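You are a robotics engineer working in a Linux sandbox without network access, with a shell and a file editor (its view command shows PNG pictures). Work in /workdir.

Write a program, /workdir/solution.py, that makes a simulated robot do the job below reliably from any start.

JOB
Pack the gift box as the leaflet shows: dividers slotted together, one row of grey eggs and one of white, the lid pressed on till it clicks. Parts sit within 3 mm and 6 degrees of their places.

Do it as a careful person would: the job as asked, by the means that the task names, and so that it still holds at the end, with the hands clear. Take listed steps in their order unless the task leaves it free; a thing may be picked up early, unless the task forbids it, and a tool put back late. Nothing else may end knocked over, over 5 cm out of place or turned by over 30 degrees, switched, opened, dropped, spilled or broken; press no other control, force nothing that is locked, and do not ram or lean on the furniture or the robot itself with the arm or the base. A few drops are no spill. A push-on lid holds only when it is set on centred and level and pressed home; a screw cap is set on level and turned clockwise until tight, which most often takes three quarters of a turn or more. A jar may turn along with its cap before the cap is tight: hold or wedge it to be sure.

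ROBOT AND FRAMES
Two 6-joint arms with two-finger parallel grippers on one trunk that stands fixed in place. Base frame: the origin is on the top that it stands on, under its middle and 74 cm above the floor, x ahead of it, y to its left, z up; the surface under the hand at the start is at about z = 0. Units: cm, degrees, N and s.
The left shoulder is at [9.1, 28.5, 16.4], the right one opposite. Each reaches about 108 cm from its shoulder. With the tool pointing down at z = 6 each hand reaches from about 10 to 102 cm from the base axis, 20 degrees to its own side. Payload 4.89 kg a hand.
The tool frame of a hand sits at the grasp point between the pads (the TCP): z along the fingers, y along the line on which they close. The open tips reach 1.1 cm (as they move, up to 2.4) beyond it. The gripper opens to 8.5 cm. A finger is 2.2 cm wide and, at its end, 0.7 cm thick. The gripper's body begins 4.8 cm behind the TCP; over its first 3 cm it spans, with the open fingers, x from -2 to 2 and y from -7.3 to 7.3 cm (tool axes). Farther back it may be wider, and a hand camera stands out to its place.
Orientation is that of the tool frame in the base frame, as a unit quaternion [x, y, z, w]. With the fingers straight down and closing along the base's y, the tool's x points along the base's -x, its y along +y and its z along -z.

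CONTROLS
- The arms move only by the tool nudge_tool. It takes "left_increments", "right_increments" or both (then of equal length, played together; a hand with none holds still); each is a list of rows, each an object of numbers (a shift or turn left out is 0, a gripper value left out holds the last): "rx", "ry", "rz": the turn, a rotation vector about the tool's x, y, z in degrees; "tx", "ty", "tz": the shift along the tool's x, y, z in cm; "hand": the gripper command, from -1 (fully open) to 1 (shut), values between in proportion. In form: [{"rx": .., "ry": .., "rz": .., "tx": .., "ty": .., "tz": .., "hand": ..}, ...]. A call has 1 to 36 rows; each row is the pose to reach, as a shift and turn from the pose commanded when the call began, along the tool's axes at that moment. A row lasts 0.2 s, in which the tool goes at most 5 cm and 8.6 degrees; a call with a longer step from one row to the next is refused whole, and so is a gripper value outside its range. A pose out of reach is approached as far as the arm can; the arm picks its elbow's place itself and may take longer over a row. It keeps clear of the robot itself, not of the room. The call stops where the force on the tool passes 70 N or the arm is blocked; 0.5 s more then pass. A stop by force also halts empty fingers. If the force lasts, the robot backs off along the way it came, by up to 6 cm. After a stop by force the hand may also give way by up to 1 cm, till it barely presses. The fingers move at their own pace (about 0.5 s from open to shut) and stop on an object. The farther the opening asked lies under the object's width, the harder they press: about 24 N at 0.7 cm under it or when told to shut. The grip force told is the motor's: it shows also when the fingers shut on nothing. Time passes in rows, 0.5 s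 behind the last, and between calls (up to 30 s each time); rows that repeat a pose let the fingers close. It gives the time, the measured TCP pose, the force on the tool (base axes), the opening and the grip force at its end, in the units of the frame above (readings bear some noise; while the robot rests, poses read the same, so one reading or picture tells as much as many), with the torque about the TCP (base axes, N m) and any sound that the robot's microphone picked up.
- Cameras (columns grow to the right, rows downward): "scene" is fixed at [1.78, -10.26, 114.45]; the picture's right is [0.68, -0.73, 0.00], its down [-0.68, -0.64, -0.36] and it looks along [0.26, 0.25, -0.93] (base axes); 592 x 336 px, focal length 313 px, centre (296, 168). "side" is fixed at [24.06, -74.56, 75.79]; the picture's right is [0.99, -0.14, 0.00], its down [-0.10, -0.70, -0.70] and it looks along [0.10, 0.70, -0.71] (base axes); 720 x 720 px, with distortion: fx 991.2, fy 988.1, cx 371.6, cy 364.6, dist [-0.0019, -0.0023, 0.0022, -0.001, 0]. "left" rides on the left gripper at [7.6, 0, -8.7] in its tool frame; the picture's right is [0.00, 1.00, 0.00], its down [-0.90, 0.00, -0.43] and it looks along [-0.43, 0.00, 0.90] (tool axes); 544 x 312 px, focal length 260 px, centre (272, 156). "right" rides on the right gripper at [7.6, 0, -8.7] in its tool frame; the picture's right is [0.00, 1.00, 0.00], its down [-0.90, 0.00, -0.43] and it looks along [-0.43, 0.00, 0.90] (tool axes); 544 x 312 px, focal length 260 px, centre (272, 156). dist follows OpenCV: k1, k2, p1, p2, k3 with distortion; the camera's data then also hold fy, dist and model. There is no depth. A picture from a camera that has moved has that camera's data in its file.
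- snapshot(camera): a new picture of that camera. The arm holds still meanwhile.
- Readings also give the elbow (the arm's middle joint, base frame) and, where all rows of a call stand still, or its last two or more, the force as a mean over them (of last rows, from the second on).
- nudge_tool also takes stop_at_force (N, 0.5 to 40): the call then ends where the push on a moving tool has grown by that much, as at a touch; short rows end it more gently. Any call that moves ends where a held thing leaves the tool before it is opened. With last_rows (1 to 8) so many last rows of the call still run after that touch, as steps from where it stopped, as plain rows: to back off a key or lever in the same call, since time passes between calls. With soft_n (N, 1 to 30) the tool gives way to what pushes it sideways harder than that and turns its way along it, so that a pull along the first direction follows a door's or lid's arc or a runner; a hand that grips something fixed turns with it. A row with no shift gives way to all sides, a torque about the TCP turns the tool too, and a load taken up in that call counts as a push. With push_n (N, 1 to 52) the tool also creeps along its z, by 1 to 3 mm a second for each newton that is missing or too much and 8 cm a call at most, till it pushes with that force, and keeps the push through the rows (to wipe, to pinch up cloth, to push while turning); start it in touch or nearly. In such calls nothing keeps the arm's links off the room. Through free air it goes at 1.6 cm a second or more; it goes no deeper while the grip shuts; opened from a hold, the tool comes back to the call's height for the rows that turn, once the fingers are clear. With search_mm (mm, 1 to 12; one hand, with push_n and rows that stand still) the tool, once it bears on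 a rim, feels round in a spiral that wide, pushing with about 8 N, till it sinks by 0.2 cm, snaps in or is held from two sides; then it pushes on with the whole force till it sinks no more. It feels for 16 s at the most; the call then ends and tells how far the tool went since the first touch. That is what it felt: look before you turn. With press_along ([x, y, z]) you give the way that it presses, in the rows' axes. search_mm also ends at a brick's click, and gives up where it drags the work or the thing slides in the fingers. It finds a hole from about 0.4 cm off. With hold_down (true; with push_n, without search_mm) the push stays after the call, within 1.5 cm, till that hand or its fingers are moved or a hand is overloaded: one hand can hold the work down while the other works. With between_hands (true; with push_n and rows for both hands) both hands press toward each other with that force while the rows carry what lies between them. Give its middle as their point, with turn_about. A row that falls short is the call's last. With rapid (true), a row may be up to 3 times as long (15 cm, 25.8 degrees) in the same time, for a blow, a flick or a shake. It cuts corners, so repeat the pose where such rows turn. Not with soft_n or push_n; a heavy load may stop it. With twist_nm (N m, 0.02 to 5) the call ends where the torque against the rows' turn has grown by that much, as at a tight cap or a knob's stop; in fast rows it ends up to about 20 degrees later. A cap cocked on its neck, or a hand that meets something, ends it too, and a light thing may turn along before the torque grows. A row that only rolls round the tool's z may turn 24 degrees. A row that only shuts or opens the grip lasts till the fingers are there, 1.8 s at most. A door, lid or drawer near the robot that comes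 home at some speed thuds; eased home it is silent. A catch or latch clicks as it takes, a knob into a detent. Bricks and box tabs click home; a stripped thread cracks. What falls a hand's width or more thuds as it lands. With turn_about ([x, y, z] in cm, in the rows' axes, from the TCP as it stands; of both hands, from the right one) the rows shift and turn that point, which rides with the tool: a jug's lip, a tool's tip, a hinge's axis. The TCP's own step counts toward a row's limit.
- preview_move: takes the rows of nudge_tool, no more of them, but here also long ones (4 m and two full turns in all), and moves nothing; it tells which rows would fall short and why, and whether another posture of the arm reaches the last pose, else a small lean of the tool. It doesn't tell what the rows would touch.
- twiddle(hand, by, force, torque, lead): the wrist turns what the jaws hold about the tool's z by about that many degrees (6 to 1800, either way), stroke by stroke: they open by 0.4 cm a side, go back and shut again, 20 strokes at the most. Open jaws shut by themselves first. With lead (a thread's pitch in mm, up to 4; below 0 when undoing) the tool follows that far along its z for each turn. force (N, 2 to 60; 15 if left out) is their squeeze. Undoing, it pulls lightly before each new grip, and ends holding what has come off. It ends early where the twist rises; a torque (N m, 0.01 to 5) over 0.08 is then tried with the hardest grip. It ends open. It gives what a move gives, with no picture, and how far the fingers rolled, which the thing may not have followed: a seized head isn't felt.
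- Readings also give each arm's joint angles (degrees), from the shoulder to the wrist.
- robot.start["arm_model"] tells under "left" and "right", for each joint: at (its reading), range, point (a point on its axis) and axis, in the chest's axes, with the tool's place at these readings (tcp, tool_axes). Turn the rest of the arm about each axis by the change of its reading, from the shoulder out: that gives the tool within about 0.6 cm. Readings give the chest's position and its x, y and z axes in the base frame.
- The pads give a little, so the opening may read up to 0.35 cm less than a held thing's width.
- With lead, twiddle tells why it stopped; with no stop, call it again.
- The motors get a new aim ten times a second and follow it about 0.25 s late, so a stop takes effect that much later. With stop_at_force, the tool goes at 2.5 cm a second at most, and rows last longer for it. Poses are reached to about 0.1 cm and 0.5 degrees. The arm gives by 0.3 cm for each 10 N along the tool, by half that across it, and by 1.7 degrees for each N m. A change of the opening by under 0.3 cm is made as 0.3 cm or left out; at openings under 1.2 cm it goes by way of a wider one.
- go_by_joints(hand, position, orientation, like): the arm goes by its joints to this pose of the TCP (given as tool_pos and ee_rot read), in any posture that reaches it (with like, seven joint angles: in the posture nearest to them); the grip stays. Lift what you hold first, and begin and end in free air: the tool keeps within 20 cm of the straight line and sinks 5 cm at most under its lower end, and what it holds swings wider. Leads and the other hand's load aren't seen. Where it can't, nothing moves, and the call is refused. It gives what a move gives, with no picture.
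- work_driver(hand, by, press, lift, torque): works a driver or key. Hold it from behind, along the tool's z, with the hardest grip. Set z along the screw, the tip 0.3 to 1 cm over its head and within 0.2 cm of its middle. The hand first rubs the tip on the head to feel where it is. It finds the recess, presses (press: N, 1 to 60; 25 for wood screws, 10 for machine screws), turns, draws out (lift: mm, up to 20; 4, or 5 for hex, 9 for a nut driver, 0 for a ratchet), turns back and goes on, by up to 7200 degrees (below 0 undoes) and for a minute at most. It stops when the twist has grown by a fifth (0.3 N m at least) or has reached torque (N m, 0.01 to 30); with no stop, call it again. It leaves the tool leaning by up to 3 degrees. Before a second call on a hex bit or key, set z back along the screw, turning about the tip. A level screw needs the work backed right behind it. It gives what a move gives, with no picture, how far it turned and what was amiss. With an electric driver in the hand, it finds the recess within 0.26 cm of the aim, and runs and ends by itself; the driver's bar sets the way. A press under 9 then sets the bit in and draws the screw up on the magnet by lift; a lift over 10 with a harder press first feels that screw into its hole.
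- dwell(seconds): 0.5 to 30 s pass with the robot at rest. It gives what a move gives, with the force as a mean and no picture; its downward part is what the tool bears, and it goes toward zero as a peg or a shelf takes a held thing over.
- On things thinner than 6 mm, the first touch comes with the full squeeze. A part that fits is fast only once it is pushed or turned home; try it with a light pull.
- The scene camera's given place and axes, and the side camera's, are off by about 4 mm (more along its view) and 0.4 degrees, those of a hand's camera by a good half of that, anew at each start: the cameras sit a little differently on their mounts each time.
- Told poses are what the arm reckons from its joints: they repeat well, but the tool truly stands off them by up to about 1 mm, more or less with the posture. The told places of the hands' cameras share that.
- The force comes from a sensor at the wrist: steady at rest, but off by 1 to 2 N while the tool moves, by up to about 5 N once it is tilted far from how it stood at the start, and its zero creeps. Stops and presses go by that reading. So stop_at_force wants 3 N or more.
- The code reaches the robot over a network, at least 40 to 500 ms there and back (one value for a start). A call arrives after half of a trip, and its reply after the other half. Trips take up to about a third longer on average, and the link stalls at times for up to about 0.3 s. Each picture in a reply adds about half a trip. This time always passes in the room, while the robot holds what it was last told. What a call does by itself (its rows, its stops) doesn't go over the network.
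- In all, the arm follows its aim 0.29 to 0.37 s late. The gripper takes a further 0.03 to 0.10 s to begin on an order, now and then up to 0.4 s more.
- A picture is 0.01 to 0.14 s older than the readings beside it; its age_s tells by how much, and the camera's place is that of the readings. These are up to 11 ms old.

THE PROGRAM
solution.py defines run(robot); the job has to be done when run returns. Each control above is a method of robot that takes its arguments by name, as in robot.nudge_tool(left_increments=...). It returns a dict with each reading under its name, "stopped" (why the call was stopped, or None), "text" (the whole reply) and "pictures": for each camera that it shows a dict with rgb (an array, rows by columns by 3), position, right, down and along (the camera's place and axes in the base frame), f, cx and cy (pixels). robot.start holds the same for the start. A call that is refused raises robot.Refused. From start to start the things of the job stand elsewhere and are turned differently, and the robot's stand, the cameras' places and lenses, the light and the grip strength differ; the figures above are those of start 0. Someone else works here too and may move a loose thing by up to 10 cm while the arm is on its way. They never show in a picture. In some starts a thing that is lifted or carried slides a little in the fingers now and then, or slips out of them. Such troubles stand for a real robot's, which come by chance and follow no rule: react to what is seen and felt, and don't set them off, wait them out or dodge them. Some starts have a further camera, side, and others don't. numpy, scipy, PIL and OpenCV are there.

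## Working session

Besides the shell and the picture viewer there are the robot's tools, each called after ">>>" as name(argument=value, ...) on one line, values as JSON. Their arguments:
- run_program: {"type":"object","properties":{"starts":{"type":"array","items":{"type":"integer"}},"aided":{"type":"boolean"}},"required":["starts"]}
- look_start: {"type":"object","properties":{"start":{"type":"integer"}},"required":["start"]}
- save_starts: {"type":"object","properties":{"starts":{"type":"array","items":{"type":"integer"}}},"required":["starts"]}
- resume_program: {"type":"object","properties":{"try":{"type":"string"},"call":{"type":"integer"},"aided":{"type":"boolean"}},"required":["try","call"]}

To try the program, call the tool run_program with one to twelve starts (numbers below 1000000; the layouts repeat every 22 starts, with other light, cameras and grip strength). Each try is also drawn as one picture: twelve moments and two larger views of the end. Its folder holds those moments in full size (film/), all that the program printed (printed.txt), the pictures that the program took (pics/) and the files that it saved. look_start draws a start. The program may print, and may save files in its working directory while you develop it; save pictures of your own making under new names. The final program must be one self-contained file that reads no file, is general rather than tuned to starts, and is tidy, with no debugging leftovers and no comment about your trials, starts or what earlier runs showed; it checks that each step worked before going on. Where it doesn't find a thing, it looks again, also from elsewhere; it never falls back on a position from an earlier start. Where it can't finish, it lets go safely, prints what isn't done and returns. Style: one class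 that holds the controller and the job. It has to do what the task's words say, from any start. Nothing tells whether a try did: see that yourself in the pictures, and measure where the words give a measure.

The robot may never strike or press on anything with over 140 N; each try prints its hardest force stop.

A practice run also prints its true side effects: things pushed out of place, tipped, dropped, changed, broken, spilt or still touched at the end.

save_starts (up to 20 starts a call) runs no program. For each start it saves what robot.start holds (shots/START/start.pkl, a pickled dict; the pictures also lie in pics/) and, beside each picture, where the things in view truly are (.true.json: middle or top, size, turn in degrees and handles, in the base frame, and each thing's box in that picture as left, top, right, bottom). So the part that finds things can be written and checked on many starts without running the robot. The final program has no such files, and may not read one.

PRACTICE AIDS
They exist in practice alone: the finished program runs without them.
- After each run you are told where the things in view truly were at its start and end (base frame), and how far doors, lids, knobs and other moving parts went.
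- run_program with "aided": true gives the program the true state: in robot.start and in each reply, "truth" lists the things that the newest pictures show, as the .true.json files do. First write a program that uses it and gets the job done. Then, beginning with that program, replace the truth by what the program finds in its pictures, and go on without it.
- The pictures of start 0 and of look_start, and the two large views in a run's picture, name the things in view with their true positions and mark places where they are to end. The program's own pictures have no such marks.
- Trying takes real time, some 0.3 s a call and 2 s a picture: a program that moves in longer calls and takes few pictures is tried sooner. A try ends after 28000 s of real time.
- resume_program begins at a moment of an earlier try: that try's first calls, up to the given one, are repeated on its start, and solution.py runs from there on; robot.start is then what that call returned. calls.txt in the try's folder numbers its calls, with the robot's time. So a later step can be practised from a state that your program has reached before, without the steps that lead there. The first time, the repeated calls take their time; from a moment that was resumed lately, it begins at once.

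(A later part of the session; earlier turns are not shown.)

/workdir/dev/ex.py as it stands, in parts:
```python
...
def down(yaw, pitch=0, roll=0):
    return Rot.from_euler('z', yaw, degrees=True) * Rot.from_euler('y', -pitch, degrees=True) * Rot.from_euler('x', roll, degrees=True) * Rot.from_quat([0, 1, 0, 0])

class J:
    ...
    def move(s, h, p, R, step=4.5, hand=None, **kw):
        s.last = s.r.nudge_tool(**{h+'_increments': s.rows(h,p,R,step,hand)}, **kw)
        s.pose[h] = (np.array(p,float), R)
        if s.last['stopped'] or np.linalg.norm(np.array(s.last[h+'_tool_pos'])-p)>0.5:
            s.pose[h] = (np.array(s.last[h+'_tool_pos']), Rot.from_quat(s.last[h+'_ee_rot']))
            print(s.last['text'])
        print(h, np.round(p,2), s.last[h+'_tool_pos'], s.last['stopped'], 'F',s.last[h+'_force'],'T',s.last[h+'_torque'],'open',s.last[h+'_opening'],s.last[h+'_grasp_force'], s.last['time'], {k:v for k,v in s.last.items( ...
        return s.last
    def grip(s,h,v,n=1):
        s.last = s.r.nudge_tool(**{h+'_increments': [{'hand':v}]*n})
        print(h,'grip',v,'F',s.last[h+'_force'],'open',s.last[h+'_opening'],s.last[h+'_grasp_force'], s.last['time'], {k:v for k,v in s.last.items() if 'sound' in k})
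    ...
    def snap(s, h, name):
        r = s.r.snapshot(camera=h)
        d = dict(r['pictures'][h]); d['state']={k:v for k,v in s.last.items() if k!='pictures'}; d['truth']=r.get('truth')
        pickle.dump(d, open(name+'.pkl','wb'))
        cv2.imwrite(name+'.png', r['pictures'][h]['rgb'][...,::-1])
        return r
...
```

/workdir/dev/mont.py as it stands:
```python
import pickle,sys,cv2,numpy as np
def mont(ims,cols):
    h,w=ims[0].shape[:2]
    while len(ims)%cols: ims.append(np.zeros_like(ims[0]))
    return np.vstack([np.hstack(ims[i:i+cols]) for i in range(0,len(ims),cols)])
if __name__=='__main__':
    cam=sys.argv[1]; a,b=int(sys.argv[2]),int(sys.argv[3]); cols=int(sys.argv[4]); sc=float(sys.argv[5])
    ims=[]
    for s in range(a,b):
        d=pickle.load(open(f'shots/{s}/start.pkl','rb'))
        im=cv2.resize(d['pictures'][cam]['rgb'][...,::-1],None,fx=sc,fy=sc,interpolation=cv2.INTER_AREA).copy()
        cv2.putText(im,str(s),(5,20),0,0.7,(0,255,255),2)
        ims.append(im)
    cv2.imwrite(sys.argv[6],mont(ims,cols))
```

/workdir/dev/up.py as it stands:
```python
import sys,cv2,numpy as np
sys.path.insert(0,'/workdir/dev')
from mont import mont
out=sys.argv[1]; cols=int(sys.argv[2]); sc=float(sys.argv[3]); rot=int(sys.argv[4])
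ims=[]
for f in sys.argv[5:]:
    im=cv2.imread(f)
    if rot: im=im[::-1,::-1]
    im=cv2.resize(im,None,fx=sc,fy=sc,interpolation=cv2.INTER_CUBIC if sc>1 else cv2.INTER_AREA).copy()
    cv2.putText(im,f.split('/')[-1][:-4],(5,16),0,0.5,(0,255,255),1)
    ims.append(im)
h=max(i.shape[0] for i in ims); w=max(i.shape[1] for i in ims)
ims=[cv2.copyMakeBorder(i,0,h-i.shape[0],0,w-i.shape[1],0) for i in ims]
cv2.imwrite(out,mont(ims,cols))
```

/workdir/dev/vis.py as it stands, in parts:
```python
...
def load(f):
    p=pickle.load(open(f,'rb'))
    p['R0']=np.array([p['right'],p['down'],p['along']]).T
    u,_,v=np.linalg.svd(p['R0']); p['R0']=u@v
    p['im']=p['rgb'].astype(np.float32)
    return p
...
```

View /workdir/dev/m1.png

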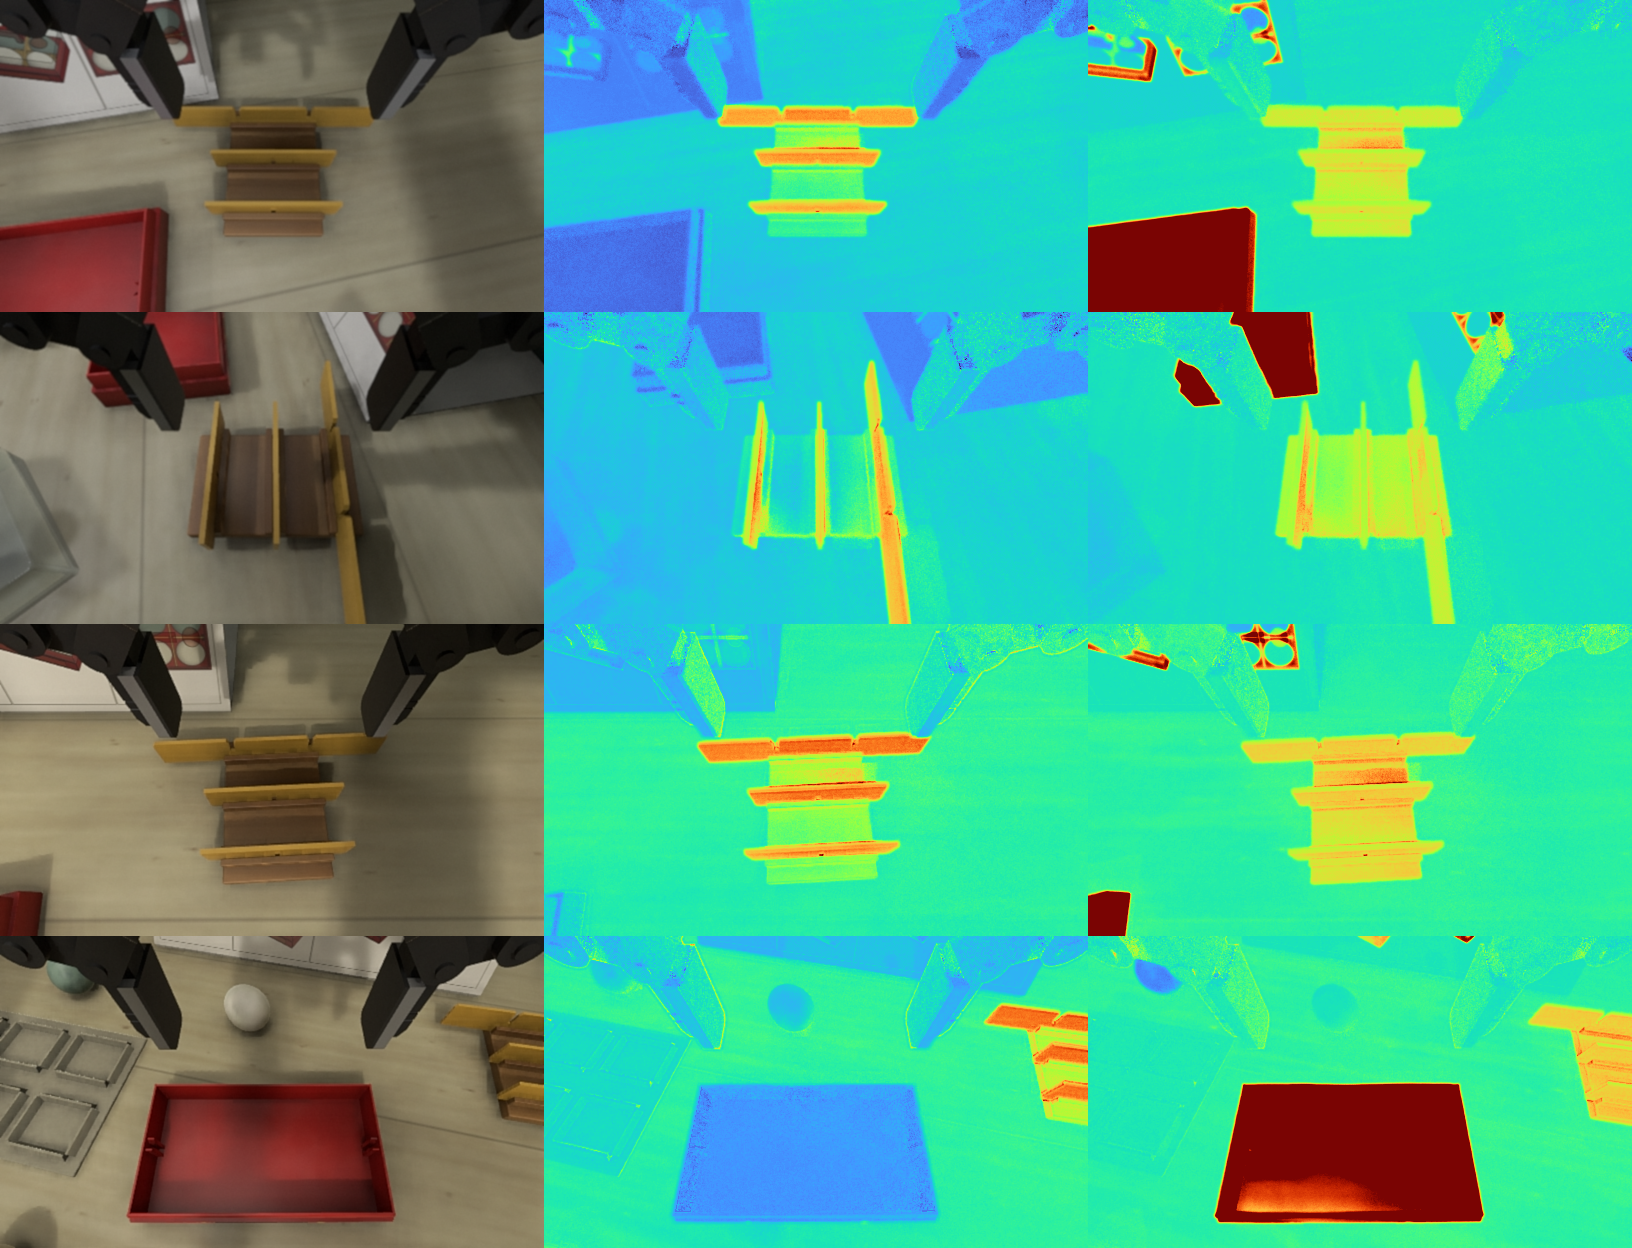

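```bash
cd /workdir; cat > dev/wb.py <<'E'
import sys,glob; sys.path.insert(0,'/workdir/dev')
from vis import *
def table(rgb):
    im=cv2.GaussianBlur(rgb.astype(np.float32),(0,0),1.5)[::3,::3].reshape(-1,3); im=im[(im.sum(1)>180)&(im.max(1)<245)]
    c=np.log(im[:,[0,2]]+1)-np.log(im[:,1:2]+1)
    m=np.array([0.05,-0.22])
    for r in (0.2,0.12,0.08,0.05):
        k=np.linalg.norm(c-m,axis=1)<r
        if k.any(): m=np.median(c[k],axis=0)
    return m,k.mean(),np.median(im[k,1]) if k.any() else 0
if __name__=='__main__':
    print([np.round(np.r_[table(load(f)['rgb'])],2).tolist() for f in sorted(glob.glob('runs/004_start2/*.pkl'))[::4]])
    for s in range(0,40):
        d=pickle.load(open(f'shots/{s}/start.pkl','rb'))
        print(s,*[c[:2]+str(np.round(np.r_[table(d['pictures'][c]['rgb'])],2).tolist()) for c in ('scene','left','right')], 'dist' in d['pictures']['scene'],'dist' in d['pictures']['left'])
E
python3 dev/wb.py
```

```text
[[0.04, -0.16, 0.56, 128.22], [0.04, -0.15, 0.62, 127.65], [0.04, -0.15, 0.63, 133.81], [0.04, -0.13, 0.64, 132.17], [0.04, -0.18, 0.69, 105.11], [0.04, -0.17, 0.76, 110.39], [0.05, -0.18, 0.69, 114.87], [0.05, -0.18, 0.66, 110.65], [0.04, -0.16, 0.63, 112.82], [0.04, -0.17, 0.73, 127.88], [0.04, -0.17, 0.73, 135.99], [0.05, -0.1, 0.25, 105.48]]
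0 sc[0.01, -0.12, 0.25, 111.27] le[0.09, -0.27, 0.41, 129.02] ri[0.08, -0.27, 0.49, 119.18] False False
1 sc[0.06, -0.17, 0.18, 139.02] le[0.06, -0.22, 0.54, 122.21] ri[0.04, -0.14, 0.27, 128.5] False False
2 sc[0.06, -0.11, 0.23, 102.49] le[0.04, -0.17, 0.46, 122.39] ri[0.04, -0.18, 0.5, 95.46] False False
3 sc[0.01, -0.06, 0.18, 90.59] le[0.04, -0.05, 0.41, 156.68] ri[-0.01, -0.03, 0.47, 160.66] False False
4 sc[0.04, -0.18, 0.29, 136.85] le[0.03, -0.15, 0.55, 119.67] ri[0.01, -0.18, 0.41, 122.95] False False
5 sc[0.03, -0.2, 0.35, 136.55] le[0.01, -0.18, 0.54, 150.25] ri[0.02, -0.2, 0.5, 114.46] False False
6 sc[0.06, -0.22, 0.35, 138.47] le[0.12, -0.25, 0.47, 138.29] ri[0.08, -0.26, 0.44, 122.9] False False
7 sc[0.02, -0.11, 0.27, 137.58] le[0.02, -0.14, 0.24, 108.7] ri[0.01, -0.14, 0.45, 113.91] False False
8 sc[0.03, -0.15, 0.32, 142.85] le[0.01, -0.17, 0.49, 154.01] ri[0.04, -0.22, 0.53, 118.4] False False
9 sc[0.05, -0.26, 0.37, 122.05] le[0.1, -0.27, 0.48, 114.82] ri[0.06, -0.13, 0.45, 138.96] False False
10 sc[0.04, -0.09, 0.2, 117.2] le[0.02, -0.03, 0.46, 165.86] ri[0.0, -0.14, 0.53, 120.28] False False
11 sc[0.02, -0.18, 0.35, 155.57] le[0.0, -0.17, 0.37, 143.17] ri[0.03, -0.21, 0.57, 112.1] False False
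12 sc[0.02, -0.03, 0.22, 142.23] le[0.05, -0.13, 0.52, 127.38] ri[0.01, -0.12, 0.57, 158.53] False False
13 sc[-0.07, -0.08, 0.32, 95.96] le[0.07, -0.19, 0.65, 137.63] ri[0.06, -0.19, 0.5, 120.77] False False
14 sc[0.04, -0.17, 0.33, 127.15] le[-0.05, -0.13, 0.43, 141.25] ri[0.06, -0.21, 0.58, 104.06] False False
15 sc[0.03, -0.18, 0.35, 156.42] le[0.01, -0.16, 0.44, 160.55] ri[0.01, -0.07, 0.38, 173.9] False False
16 sc[0.05, -0.2, 0.37, 129.8] le[0.07, -0.22, 0.61, 138.89] ri[0.08, -0.25, 0.5, 110.32] False False
17 sc[0.06, -0.14, 0.21, 106.63] le[0.09, -0.24, 0.46, 158.48] ri[0.07, -0.11, 0.41, 170.7] False False
18 sc[0.05, -0.14, 0.19, 126.04] le[0.09, -0.23, 0.45, 134.37] ri[0.04, -0.07, 0.43, 162.8] False False
19 sc[0.03, -0.14, 0.32, 153.02] le[0.04, -0.14, 0.49, 165.49] ri[0.0, -0.03, 0.48, 175.56] False False
20 sc[0.0, -0.22, 0.31, 130.1] le[0.03, -0.21, 0.5, 128.7] ri[0.02, -0.08, 0.38, 158.18] False False
21 sc[0.06, -0.23, 0.37, 124.71] le[0.03, -0.23, 0.52, 169.88] ri[0.03, -0.09, 0.4, 165.63] False False
22 sc[-0.02, -0.08, 0.2, 117.6] le[0.05, -0.18, 0.52, 143.87] ri[-0.02, -0.15, 0.53, 112.23] False False
23 sc[0.03, -0.17, 0.27, 134.08] le[0.05, -0.2, 0.42, 121.95] ri[0.05, -0.21, 0.42, 121.26] False False
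24 sc[-0.0, -0.1, 0.47, 147.15] le[0.04, -0.12, 0.45, 147.16] ri[-0.01, -0.13, 0.47, 139.63] False False
25 sc[0.08, -0.18, 0.21, 156.75] le[0.12, -0.27, 0.49, 152.72] ri[0.06, -0.12, 0.42, 182.99] False False
26 sc[0.08, -0.15, 0.17, 129.44] le[0.11, -0.23, 0.37, 157.06] ri[0.04, -0.08, 0.41, 176.21] False False
27 sc[0.07, -0.2, 0.13, 114.42] le[0.1, -0.26, 0.55, 142.31] ri[0.07, -0.1, 0.47, 142.96] False False
28 sc[0.03, -0.12, 0.28, 135.87] le[0.02, -0.13, 0.53, 138.1] ri[0.01, -0.14, 0.4, 113.32] False False
29 sc[0.02, -0.14, 0.17, 139.0] le[0.04, -0.11, 0.42, 203.66] ri[0.06, -0.23, 0.38, 127.61] False False
30 sc[0.03, -0.16, 0.25, 155.58] le[0.04, -0.16, 0.65, 160.23] ri[0.05, -0.19, 0.51, 154.32] False False
31 sc[0.04, -0.12, 0.21, 95.26] le[0.06, -0.21, 0.58, 128.78] ri[0.02, -0.19, 0.44, 130.82] False False
32 sc[0.03, -0.14, 0.24, 126.99] le[0.01, -0.17, 0.48, 124.62] ri[0.09, -0.23, 0.52, 133.16] False False
33 sc[0.04, -0.19, 0.38, 141.04] le[0.06, -0.2, 0.43, 117.83] ri[0.06, -0.21, 0.57, 110.12] False False
34 sc[0.05, -0.2, 0.44, 109.7] le[0.04, -0.24, 0.57, 119.12] ri[0.05, -0.21, 0.55, 112.37] False False
35 sc[0.08, -0.21, 0.21, 134.8] le[0.08, -0.22, 0.61, 170.75] ri[0.1, -0.24, 0.47, 147.7] False False
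36 sc[0.03, -0.14, 0.23, 128.02] le[0.03, -0.16, 0.42, 155.51] ri[-0.01, -0.18, 0.43, 119.83] False False
37 sc[0.07, -0.15, 0.17, 136.08] le[0.05, -0.21, 0.46, 143.98] ri[0.06, -0.09, 0.31, 195.11] False False
38 sc[-0.02, -0.13, 0.28, 144.08] le[0.02, -0.15, 0.54, 103.62] ri[0.02, -0.18, 0.54, 123.44] False False
39 sc[0.05, -0.15, 0.19, 101.62] le[0.06, -0.22, 0.49, 143.72] ri[0.07, -0.23, 0.54, 105.12] False False
```

```bash
cd /workdir; cat > solution.py <<'E'
import sys; sys.path.insert(0,'/workdir/dev')
from ex import *
def U(a): return np.array([np.cos(np.radians(a)),np.sin(np.radians(a)),0])
Z=np.array([0,0,1.])
def op(w): return 1-2*w/8.5
def run(robot):
    j = J(robot); h='right'
    def tr(names):
        r=robot.snapshot(camera='scene')
        for t in r['truth']:
            if any(n in t['name'] for n in names): print('     ',t['name'],t['centre'],t['yaw'],t['tilt'])
    B=np.array([39.08,-.125,0]); by=86.88
    j.move('left',[45,45,30],down(0))
    def divider(c,yaw,off,T,ty,name):
        R=down(yaw); g=np.array(c)+off*U(yaw)
        j.move(h,g+Z*14,R,hand=op(2.0)); j.snap(h,name+'a')
        j.move(h,g+Z*4.74,R,step=2,stop_at_force=8); j.snap(h,name+'b')
        j.grip(h,1); j.snap(h,name+'c')
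        j.move(h,g+Z*12,R,step=1.5); j.snap(h,name+'d')
        R=down(ty); g=T+off*U(ty)
        j.move(h,g+Z*12,R); j.snap(h,name+'e')
        j.move(h,g+Z*7.6,R,step=2); j.snap(h,name+'f'); tr(['divider','box'])
        for z in (6.8,6.0,5.2,4.6,4.2,3.9,3.6):
            r=j.move(h,g+Z*z,R,step=.3,stop_at_force=5)
            if r['stopped']: break
        j.snap(h,name+'g'); tr(['divider','box'])
        j.grip(h,op(1.5))
        j.move(h,g+Z*14,R,step=2); j.snap(h,name+'h'); tr(['divider','box'])
    divider([50.52,-20.63,0],79.1,1.9,B,by,'L')
    divider([46.25,-19.8,0],79.0,2.3,B+3.12*U(by),by-90,'S1')
    divider([42.14,-19.0,0],78.9,2.3,B-3.12*U(by),by-90,'S2')
    j.move(h,[45,-35,25],down(0))
    h='left'
    eggs=[(28,28,2.7,28),(48.8,21.1,2.3,85),(50.1,33.3,2.3,12),(25.9,2.3,2.3,-21),(34.3,44.3,2.3,-31),(18.8,10.7,2.3,-26)]
    for k,(x,y,z,yaw) in enumerate(eggs):
        R=down(yaw); g=np.array([x,y,z-.05+2.19-(0.3,0.3,0.0,0.0,0.6,0.6)[k]])
        j.move(h,g+Z*10,R,hand=op(6.5)); j.snap(h,f'E{k}a')
        j.move(h,g,R,step=2,stop_at_force=8)
        j.grip(h,op(4.0) if k%2 else 1); j.snap(h,f'E{k}b')
        j.move(h,g+Z*9,R,step=2); j.snap(h,f'E{k}c'); tr(['egg'])
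        ty=by-180*(k%2); R=down(ty); c=B+6.25*(k%3-1)*U(by)+2.62*(1 if k<3 else -1)*U(by+90)
        j.move(h,c+Z*13,R); j.snap(h,f'E{k}d')
        j.move(h,c+Z*5.7,R,step=1,stop_at_force=5); j.snap(h,f'E{k}e'); tr(['egg'])
        j.grip(h,op(5.2))
        j.move(h,c+Z*14,R,step=2); j.snap(h,f'E{k}f'); tr(['egg','box'])
    j.move(h,[45,45,30],down(0))
    h='right'
    g=np.array([21.05,-23.45,0]); R=down(29.93)
    j.move(h,g+Z*16,R,hand=op(4)); j.snap(h,'Da')
    j.move(h,g+Z*7.1,R,step=2,stop_at_force=8); j.grip(h,1); j.snap(h,'Db')
    j.move(h,g+Z*15,R,step=2); j.snap(h,'Dc')
    R=down(by); j.move(h,B+Z*15,R); j.snap(h,'Dd')
    j.move(h,B+Z*12.2,R,step=2); j.snap(h,'De'); tr(['lid','box'])
    for z in np.arange(10.6,8.0,-.3):
        r=j.move(h,B+Z*z,R,step=.15,stop_at_force=30)
        print('   ',[l for l in r['text'].split('\n') if not l.startswith(('left','right_','chest','time','right joints'))])
        if r['stopped']: break
    j.snap(h,'Df'); tr(['lid','box'])
    j.grip(h,op(4)); j.move(h,B+Z*20,R); j.snap(h,'Dg')
    j.move(h,[45,-35,25],down(0)); tr([''])
E
```

```text
(no output)
```

>>> run_program(starts=[2], aided=true)

```text
start 2: the program ran to its end; ended at 240 s after 208 calls; force stops 0; side effects: none; picture: runs/006_start2/film.png
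truly, at the start (base frame, cm): gift box middle [39.0, -0.1, 1.7], turned 87.0 degrees; long divider middle [50.4, -20.6, 2.4], turned -101.0 degrees; short divider middle [42.1, -19.0, 2.4], turned -101.0 degrees; short divider middle [46.2, -19.8, 2.4], turned -101.0 degrees; grey duck egg middle [28.0, 28.0, 2.7], turned 28.0 degrees; grey duck egg middle [50.1, 33.3, 2.3], turned -168.0 degrees; grey duck egg middle [48.8, 21.1, 2.3], turned 85.0 degrees; white duck egg middle [25.9, 2.3, 2.3], turned -21.0 degrees; white duck egg middle [34.3, 44.3, 2.3], turned 149.0 degrees; white duck egg middle [18.8, 10.7, 2.3], turned -26.0 degrees; clear lid middle [20.9, -23.4, 3.1], turned 30.0 degrees; leaflet middle [64.4, 5.3, 13.3], turned -90.0 degrees; divider stand middle [46.2, -19.8, 1.0], turned -101.0 degrees; egg flat middle [32.2, 27.0, 0.6], turned -90.0 degrees
truly, at the end (base frame, cm): gift box middle [39.1, -0.2, 1.7], turned 87.0 degrees; long divider middle [39.1, -0.2, 1.8], turned -93.0 degrees; short divider middle [38.9, -3.3, 1.8], turned 177.0 degrees; short divider middle [39.3, 3.0, 1.8], turned 177.0 degrees; grey duck egg middle [36.1, -6.4, 2.7], turned 87.0 degrees; grey duck egg middle [36.7, 6.1, 2.7], turned -93.0 degrees; grey duck egg middle [36.4, -0.1, 2.7], turned -93.0 degrees; white duck egg middle [41.5, -6.5, 2.7], turned -93.0 degrees; white duck egg middle [41.8, -0.4, 2.7], turned -93.0 degrees; white duck egg middle [42.1, 5.9, 2.7], turned -94.0 degrees; clear lid middle [39.1, -0.2, 5.1], turned 87.0 degrees; divider stand middle [46.3, -19.8, 1.0], turned -101.0 degrees; egg flat middle [32.2, 27.0, 0.6], turned -90.0 degrees
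orce: [0.7, 0.3, -0.2]
left_torque: [-0.05, 0.11, 0.02]
left_opening: 5.24
left_grasp_force: 0.1
left_joint angles: [-24.5, -17.1, 0.0, 111.2, 94.3, 90.0, -24.6]
left_elbow: [-5.09, 36.19, 57.01]
right_tool_pos: [39.08, -0.07, 9.11]
right_ee_rot: [-0.688, 0.726, -0.001, 0.001]
right_force: [-11.3, -4.2, 39.0]
right_torque: [-0.21, 0.16, -0.05]
right_opening: 1.6
right_grasp_force: 29.9
right_joint angles: [37.3, 14.8, 0.0, 113.3, 128.2, 90.1, -49.7]
right_elbow: [14.2, -34.91, 57.49]
right joints allow a turn about the tool's z of: [220.0, -120.0]
chest position: [-0.01, -0.01, 16.41]
chest axes: [[1.0, 0.0, 0.0005], [0.0, 1.0, 0.0], [-0.0005, 0.0, 1.0]]
right [39.08 -0.12  8.2 ] [39.08, -0.07, 9.11] None F [-11.3, -4.2, 39.0] T [-0.21, 0.16, -0.05] open 1.6 29.9 233.4 {}
    []
      gift box [39.1, -0.2, 1.7] 87.0 0
      clear lid [39.1, -0.2, 5.1] 87.0 0
right grip 0.05882352941176472 F [-1.1, 0.2, -0.7] open 4.0 0.1 235.5 {}
time: 236.7
left_tool_pos: [44.96, 44.98, 30.01]
left_ee_rot: [0.001, 1.0, 0.0, 0.001]
left_force: [0.7, 0.7, -0.4]
left_torque: [-0.11, 0.11, 0.01]
left_opening: 5.24
left_grasp_force: 0.1
left_joint angles: [-24.5, -17.1, 0.0, 111.2, 94.3, 90.0, -24.5]
left_elbow: [-5.09, 36.19, 57.01]
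right_tool_pos: [39.11, -0.26, 18.45]
right_ee_rot: [-0.688, 0.725, 0.0, -0.003]
right_force: [-0.6, 0.5, -0.8]
right_torque: [-0.08, -0.09, -0.01]
right_opening: 4.0
right_grasp_force: 0.1
right_joint angles: [37.0, 7.8, 0.0, 105.9, 113.5, 90.0, -49.9]
right_elbow: [10.18, -37.91, 58.51]
right joints allow a turn about the tool's z of: [220.0, -120.0]
chest position: [0.0, -0.01, 16.41]
chest axes: [[1.0, 0.0, 0.0], [0.0, 1.0, 0.0], [0.0, 0.0, 1.0]]
right [39.08 -0.12 20.  ] [39.11, -0.26, 18.45] None F [-0.6, 0.5, -0.8] T [-0.08, -0.09, -0.01] open 4.0 0.1 236.7 {}
right [ 45 -35  25] [44.9, -35.02, 24.96] None F [-0.4, 0.5, -0.7] T [-0.07, -0.04, 0.0] open 4.0 0.1 239.7 {}
      gift box [39.1, -0.2, 1.7] 87.0 0
      long divider [39.1, -0.2, 1.8] -93.0 0
      short divider [38.9, -3.3, 1.8] 177.0 0
      short divider [39.3, 3.0, 1.8] 177.0 4
      grey duck egg [36.1, -6.4, 2.7] 87.0 0
      grey duck egg [36.7, 6.1, 2.7] -93.0 0
      grey duck egg [36.4, -0.1, 2.7] -93.0 0
      white duck egg [41.5, -6.5, 2.7] -93.0 0
      white duck egg [41.8, -0.4, 2.7] -93.0 0
      white duck egg [42.1, 5.9, 2.7] -94.0 0
      clear lid [39.1, -0.2, 5.1] 87.0 0
      divider stand [46.3, -19.8, 1.0] -101.0 0
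      egg flat [32.2, 27.0, 0.6] -90.0 0
```

```bash
cd /workdir/runs/006_start2; cat > ../../dev/flt.sh <<'E'
grep -v -E "^(left_|right_|chest|time:|right joints|left joints)" "$@"
E
sh ../../dev/flt.sh printed.txt | cut -c1-170 | awk 'NR<=75' ; echo ......; sh ../../dev/flt.sh printed.txt | cut -c1-170 | tail -62 | head -46
```

```text
left [45 45 30] [44.99, 44.96, 29.98] None F [0.5, 0.4, 1.0] T [-0.06, 0.09, -0.01] open 8.52 0.0 1.5 {}
right [ 50.88 -18.76  14.  ] [50.85, -18.75, 14.01] None F [0.4, 0.4, -0.6] T [-0.04, 0.04, 0.0] open 1.99 0.0 4.1 {}
right [ 50.88 -18.76   4.74] [50.89, -18.8, 4.72] None F [-0.7, 0.8, -0.1] T [-0.11, -0.09, 0.01] open 1.99 0.2 8.6 {}
right grip 1 F [-0.5, 1.1, -0.1] open 0.29 25.2 9.7 {}
right [ 50.88 -18.76  12.  ] [50.85, -18.82, 12.05] None F [0.3, 0.5, -1.0] T [-0.08, 0.03, -0.01] open 0.29 24.6 11.5 {}
right [39.18  1.77 12.  ] [39.09, 1.81, 11.97] None F [-0.4, 0.5, -0.6] T [-0.06, -0.07, 0.0] open 0.29 24.7 13.4 {}
right [39.18  1.77  7.6 ] [39.13, 1.8, 7.6] None F [-0.6, 0.6, -0.3] T [-0.07, -0.08, 0.0] open 0.29 25.1 14.8 {}
      gift box [39.0, -0.1, 1.7] 87.0 0
      long divider [39.0, -0.1, 5.3] -93.0 0
      short divider [42.4, -19.1, 2.4] -101.0 0
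      short divider [46.5, -19.9, 2.4] -101.0 0
      divider stand [46.4, -19.9, 1.0] -101.0 0
right [39.18  1.77  6.8 ] [39.16, 1.8, 6.8] None F [-0.5, 0.6, -0.9] T [-0.08, -0.08, 0.01] open 0.29 24.8 16.2 {}
right [39.18  1.77  6.  ] [39.14, 1.78, 6.03] None F [-0.1, 0.1, -0.6] T [-0.02, 0.0, 0.0] open 0.29 24.9 17.5 {}
right [39.18  1.77  5.2 ] [39.13, 1.8, 5.17] None F [-0.3, 0.4, 0.0] T [-0.05, -0.04, 0.01] open 0.29 25.1 18.8 {}
right [39.18  1.77  4.6 ] [39.16, 1.8, 4.56] None F [0.2, 0.5, -0.1] T [-0.07, 0.03, 0.0] open 0.29 24.5 20.0 {}
right [39.18  1.77  4.2 ] [39.16, 1.82, 4.23] None F [-0.4, 0.1, -0.4] T [-0.02, -0.07, 0.01] open 0.29 25.3 21.1 {}
stopped in row 2 (right hand): the force on the tool changed by as much as was asked; the commanded pose now lies on the row's line, as far along as the tool got
right [39.18  1.77  3.9 ] [39.15, 1.81, 4.11] stopped in row 2 (right hand): the force on the tool changed by as much as was asked; the commanded pose now lies on the row
      gift box [39.0, -0.1, 1.7] 87.0 0
      long divider [39.1, -0.1, 1.8] -93.0 0
      short divider [42.4, -19.1, 2.4] -101.0 0
      short divider [46.5, -19.9, 2.4] -101.0 0
      divider stand [46.4, -19.9, 1.0] -101.0 0
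right grip 0.6470588235294117 F [0.2, -0.5, -0.3] open 1.48 0.0 23.6 {}
right [39.18  1.77 14.  ] [39.12, 1.76, 14.01] None F [-0.6, 0.2, -1.0] T [-0.03, -0.08, -0.02] open 1.48 0.0 25.3 {}
      gift box [39.0, -0.1, 1.7] 87.0 0
      long divider [39.0, -0.1, 1.8] -93.0 0
      short divider [42.4, -19.1, 2.4] -101.0 0
      short divider [46.5, -19.9, 2.4] -101.0 0
      divider stand [46.4, -19.9, 1.0] -101.0 0
right [ 46.69 -17.54  14.  ] [46.78, -17.53, 14.14] None F [0.3, -0.1, -0.1] T [0.01, 0.05, -0.01] open 1.99 0.0 27.2 {}
right [ 46.69 -17.54   4.74] [46.75, -17.54, 4.82] None F [-0.5, -0.3, -0.2] T [0.05, -0.07, 0.01] open 1.99 0.0 31.6 {}
right grip 1 F [0.4, -0.1, -0.2] open 0.29 25.1 32.8 {}
right [ 46.69 -17.54  12.  ] [46.72, -17.52, 12.07] None F [-0.1, 0.5, -1.4] T [-0.07, 0.0, -0.01] open 0.29 24.9 34.5 {}
right [41.55  2.87 12.  ] [41.54, 2.87, 11.99] None F [-0.3, -0.4, -1.7] T [0.06, -0.06, 0.01] open 0.29 25.2 37.5 {}
right [41.55  2.87  7.6 ] [41.55, 2.87, 7.58] None F [-0.2, 0.8, 0.0] T [-0.12, -0.03, 0.0] open 0.29 24.7 38.8 {}
      gift box [39.0, -0.1, 1.7] 87.0 0
      long divider [39.0, -0.1, 1.8] -93.0 0
      short divider [42.2, -19.1, 2.4] -101.0 0
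      short divider [39.2, 3.0, 5.1] 177.0 1
      divider stand [46.3, -19.8, 1.0] -101.0 0
right [41.55  2.87  6.8 ] [41.55, 2.88, 6.83] None F [-0.3, -0.2, 0.2] T [0.03, -0.03, 0.0] open 0.29 25.0 40.3 {}
right [41.55  2.87  6.  ] [41.57, 2.89, 6.05] None F [0.1, 0.0, -0.1] T [0.0, 0.01, 0.01] open 0.29 25.1 41.5 {}
right [41.55  2.87  5.2 ] [41.55, 2.83, 5.18] None F [-0.1, -0.2, -0.4] T [0.12, -0.01, -0.01] open 0.29 25.0 42.8 {}
right [41.55  2.87  4.6 ] [41.56, 2.83, 4.63] None F [-0.1, 0.6, -0.9] T [-0.07, -0.01, 0.0] open 0.29 24.3 44.0 {}
right [41.55  2.87  4.2 ] [41.55, 2.83, 4.27] None F [-0.2, 0.3, 0.3] T [-0.02, 0.03, 0.02] open 0.29 25.3 45.1 {}
stopped in row 2 (right hand): the force on the tool changed by as much as was asked; the commanded pose now lies on the row's line, as far along as the tool got
right [41.55  2.87  3.9 ] [41.55, 2.81, 4.25] stopped in row 2 (right hand): the force on the tool changed by as much as was asked; the commanded pose now lies on the row
      gift box [39.0, -0.1, 1.7] 87.0 0
      long divider [39.0, -0.2, 1.8] -93.0 0
      short divider [42.2, -19.1, 2.4] -101.0 0
      short divider [39.2, 2.9, 1.8] 177.0 0
      divider stand [46.3, -19.8, 1.0] -101.0 0
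right grip 0.6470588235294117 F [-0.9, -0.1, -0.5] open 1.48 0.1 47.6 {}
right [41.55  2.87 14.  ] [41.48, 2.87, 13.97] None F [-0.3, 0.7, -1.4] T [-0.11, -0.03, -0.02] open 1.48 0.1 49.3 {}
      gift box [39.0, -0.1, 1.7] 87.0 0
      long divider [39.0, -0.2, 1.8] -93.0 0
      short divider [42.2, -19.1, 2.4] -101.0 0
      short divider [39.2, 2.9, 1.8] 177.0 0
      divider stand [46.3, -19.8, 1.0] -101.0 0
right [ 42.58 -16.74  14.  ] [42.52, -16.71, 14.02] None F [-0.2, 0.5, -0.9] T [-0.08, -0.02, 0.0] open 1.99 0.0 52.3 {}
right [ 42.58 -16.74   4.74] [42.59, -16.72, 4.79] None F [-0.1, 0.0, -1.1] T [0.02, -0.02, 0.0] open 1.99 0.1 56.8 {}
right grip 1 F [-0.1, -0.3, -1.1] open 0.29 25.1 57.9 {}
right [ 42.58 -16.74  12.  ] [42.55, -16.75, 11.98] None F [-0.1, 0.5, -1.7] T [-0.08, 0.0, -0.01] open 0.29 24.8 59.7 {}
right [41.21 -3.37 12.  ] [41.14, -3.29, 11.95] None F [-0.6, -0.1, -1.0] T [0.02, -0.09, 0.0] open 0.29 25.0 62.6 {}
right [41.21 -3.37  7.6 ] [41.14, -3.34, 7.57] None F [-0.4, 0.7, -0.1] T [-0.08, -0.05, 0.0] open 0.29 25.3 64.0 {}
      gift box [39.0, -0.1, 1.7] 87.0 0
      long divider [39.0, -0.2, 1.8] -93.0 0
      short divider [38.8, -3.2, 5.2] 177.0 1
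      short divider [39.2, 2.9, 1.8] 177.0 0
      divider stand [46.3, -19.8, 1.0] -101.0 0
right [41.21 -3.37  6.8 ] [41.18, -3.32, 6.82] None F [-0.5, 0.5, 0.1] T [-0.09, -0.07, 0.01] open 0.29 24.5 65.4 {}
right [41.21 -3.37  6.  ] [41.19, -3.31, 5.98] None F [-0.7, 0.2, -0.9] T [-0.03, -0.1, 0.01] open 0.29 24.7 66.7 {}
right [41.21 -3.37  5.2 ] [41.19, -3.35, 5.2] None F [-0.7, 0.2, -0.3] T [-0.02, -0.1, 0.0] open 0.29 25.2 68.0 {}
......
      grey duck egg [36.8, 6.2, 2.7] -93.0 0
      grey duck egg [36.3, 0.0, 2.7] -93.0 0
      white duck egg [41.4, -6.5, 2.7] -93.0 0
      white duck egg [41.7, -0.3, 2.7] -93.0 0
      white duck egg [42.1, 5.9, 4.1] -93.0 0
      egg flat [32.2, 27.0, 0.6] -90.0 0
left grip -0.22352941176470598 F [0.3, 0.7, 0.7] open 5.24 0.1 201.6 {}
left [42.04  5.97 14.  ] [42.02, 5.95, 14.02] None F [0.8, 0.5, -0.3] T [-0.06, 0.12, 0.0] open 5.24 0.1 203.2 {}
      gift box [39.0, -0.1, 1.7] 87.0 0
      grey duck egg [36.0, -6.3, 2.7] 87.0 0
      grey duck egg [36.7, 6.2, 2.7] -93.0 0
      grey duck egg [36.3, 0.0, 2.7] -93.0 0
      white duck egg [41.4, -6.5, 2.7] -93.0 0
      white duck egg [41.7, -0.3, 2.7] -93.0 0
      white duck egg [42.1, 5.9, 2.7] -94.0 0
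      egg flat [32.2, 27.0, 0.6] -90.0 0
left [45 45 30] [44.96, 44.99, 30.03] None F [0.9, 0.3, 0.2] T [-0.05, 0.12, 0.01] open 5.24 0.1 206.7 {}
right [ 21.05 -23.45  16.  ] [21.11, -23.47, 16.06] None F [-0.5, 0.7, -1.5] T [-0.09, -0.06, -0.01] open 4.0 0.1 208.9 {}
right [ 21.05 -23.45   7.1 ] [21.12, -23.46, 7.15] None F [-0.4, 0.2, -1.1] T [-0.04, -0.05, 0.0] open 4.0 0.0 213.2 {}
right grip 1 F [-0.6, 0.6, 0.3] open 1.6 29.7 214.2 {}
right [ 21.05 -23.45  15.  ] [21.06, -23.46, 15.01] None F [-0.3, 0.3, -2.0] T [-0.05, -0.04, -0.01] open 1.6 30.2 215.8 {}
right [39.08 -0.12 15.  ] [39.07, -0.07, 14.86] None F [-0.6, 0.1, -1.7] T [-0.01, -0.1, 0.01] open 1.6 29.8 218.2 {}
right [39.08 -0.12 12.2 ] [39.09, -0.09, 12.17] None F [0.3, 0.6, -1.0] T [-0.08, 0.04, 0.0] open 1.6 29.5 219.3 {}
      gift box [39.0, -0.1, 1.7] 87.0 0
      clear lid [39.1, -0.3, 8.1] 87.0 0
right [39.08 -0.12 10.6 ] [39.09, -0.11, 10.56] None F [-0.7, 0.3, -1.2] T [-0.04, -0.1, 0.01] open 1.6 30.5 222.4 {}
    []
right [39.08 -0.12 10.3 ] [39.09, -0.11, 10.21] None F [-0.4, 0.7, -0.9] T [-0.09, -0.06, 0.01] open 1.6 29.8 223.7 {}
    []
right [39.08 -0.12 10.  ] [39.09, -0.08, 10.01] None F [-0.9, 1.3, -0.5] T [0.01, 0.06, -0.03] open 1.6 29.6 224.9 {}
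    []
right [39.08 -0.12  9.7 ] [39.11, -0.12, 9.64] None F [-0.7, 1.6, -1.2] T [0.05, -0.04, -0.02] open 1.6 29.9 226.2 {}
    []
right [39.08 -0.12  9.4 ] [39.08, -0.11, 9.31] None F [-0.5, 1.2, -1.5] T [-0.06, 0.01, 0.0] open 1.6 29.8 227.4 {}
    []
right [39.08 -0.12  9.1 ] [39.09, -0.09, 9.24] None F [-1.4, 0.7, 3.1] T [-0.1, 0.0, -0.01] open 1.6 29.4 228.7 {}
    []
right [39.08 -0.12  8.8 ] [39.11, -0.09, 9.22] None F [-3.9, 1.8, 11.4] T [-0.16, 0.08, -0.02] open 1.6 29.5 230.0 {}
    []
heard: snap
right [39.08 -0.12  8.5 ] [39.07, -0.07, 9.11] None F [-6.9, 0.8, 15.3] T [-0.16, 0.02, -0.03] open 1.6 29.5 231.2 {}
    ['heard: snap']
right [39.08 -0.12  8.2 ] [39.08, -0.07, 9.11] None F [-11.3, -4.2, 39.0] T [-0.21, 0.16, -0.05] open 1.6 29.9 233.4 {}
    []
      gift box [39.1, -0.2, 1.7] 87.0 0
      clear lid [39.1, -0.2, 5.1] 87.0 0
```

```bash
cd /workdir/runs/006_start2; python3 ../../dev/up.py ../../dev/m1.png 3 1.1 1 La.png Ld.png Lf.png Lh.png S1d.png S1f.png S2h.png E1c.png E3d.png E4e.png E5f.png Dc.png Dd.png De.png Dg.png
```

```text
(no output)
```

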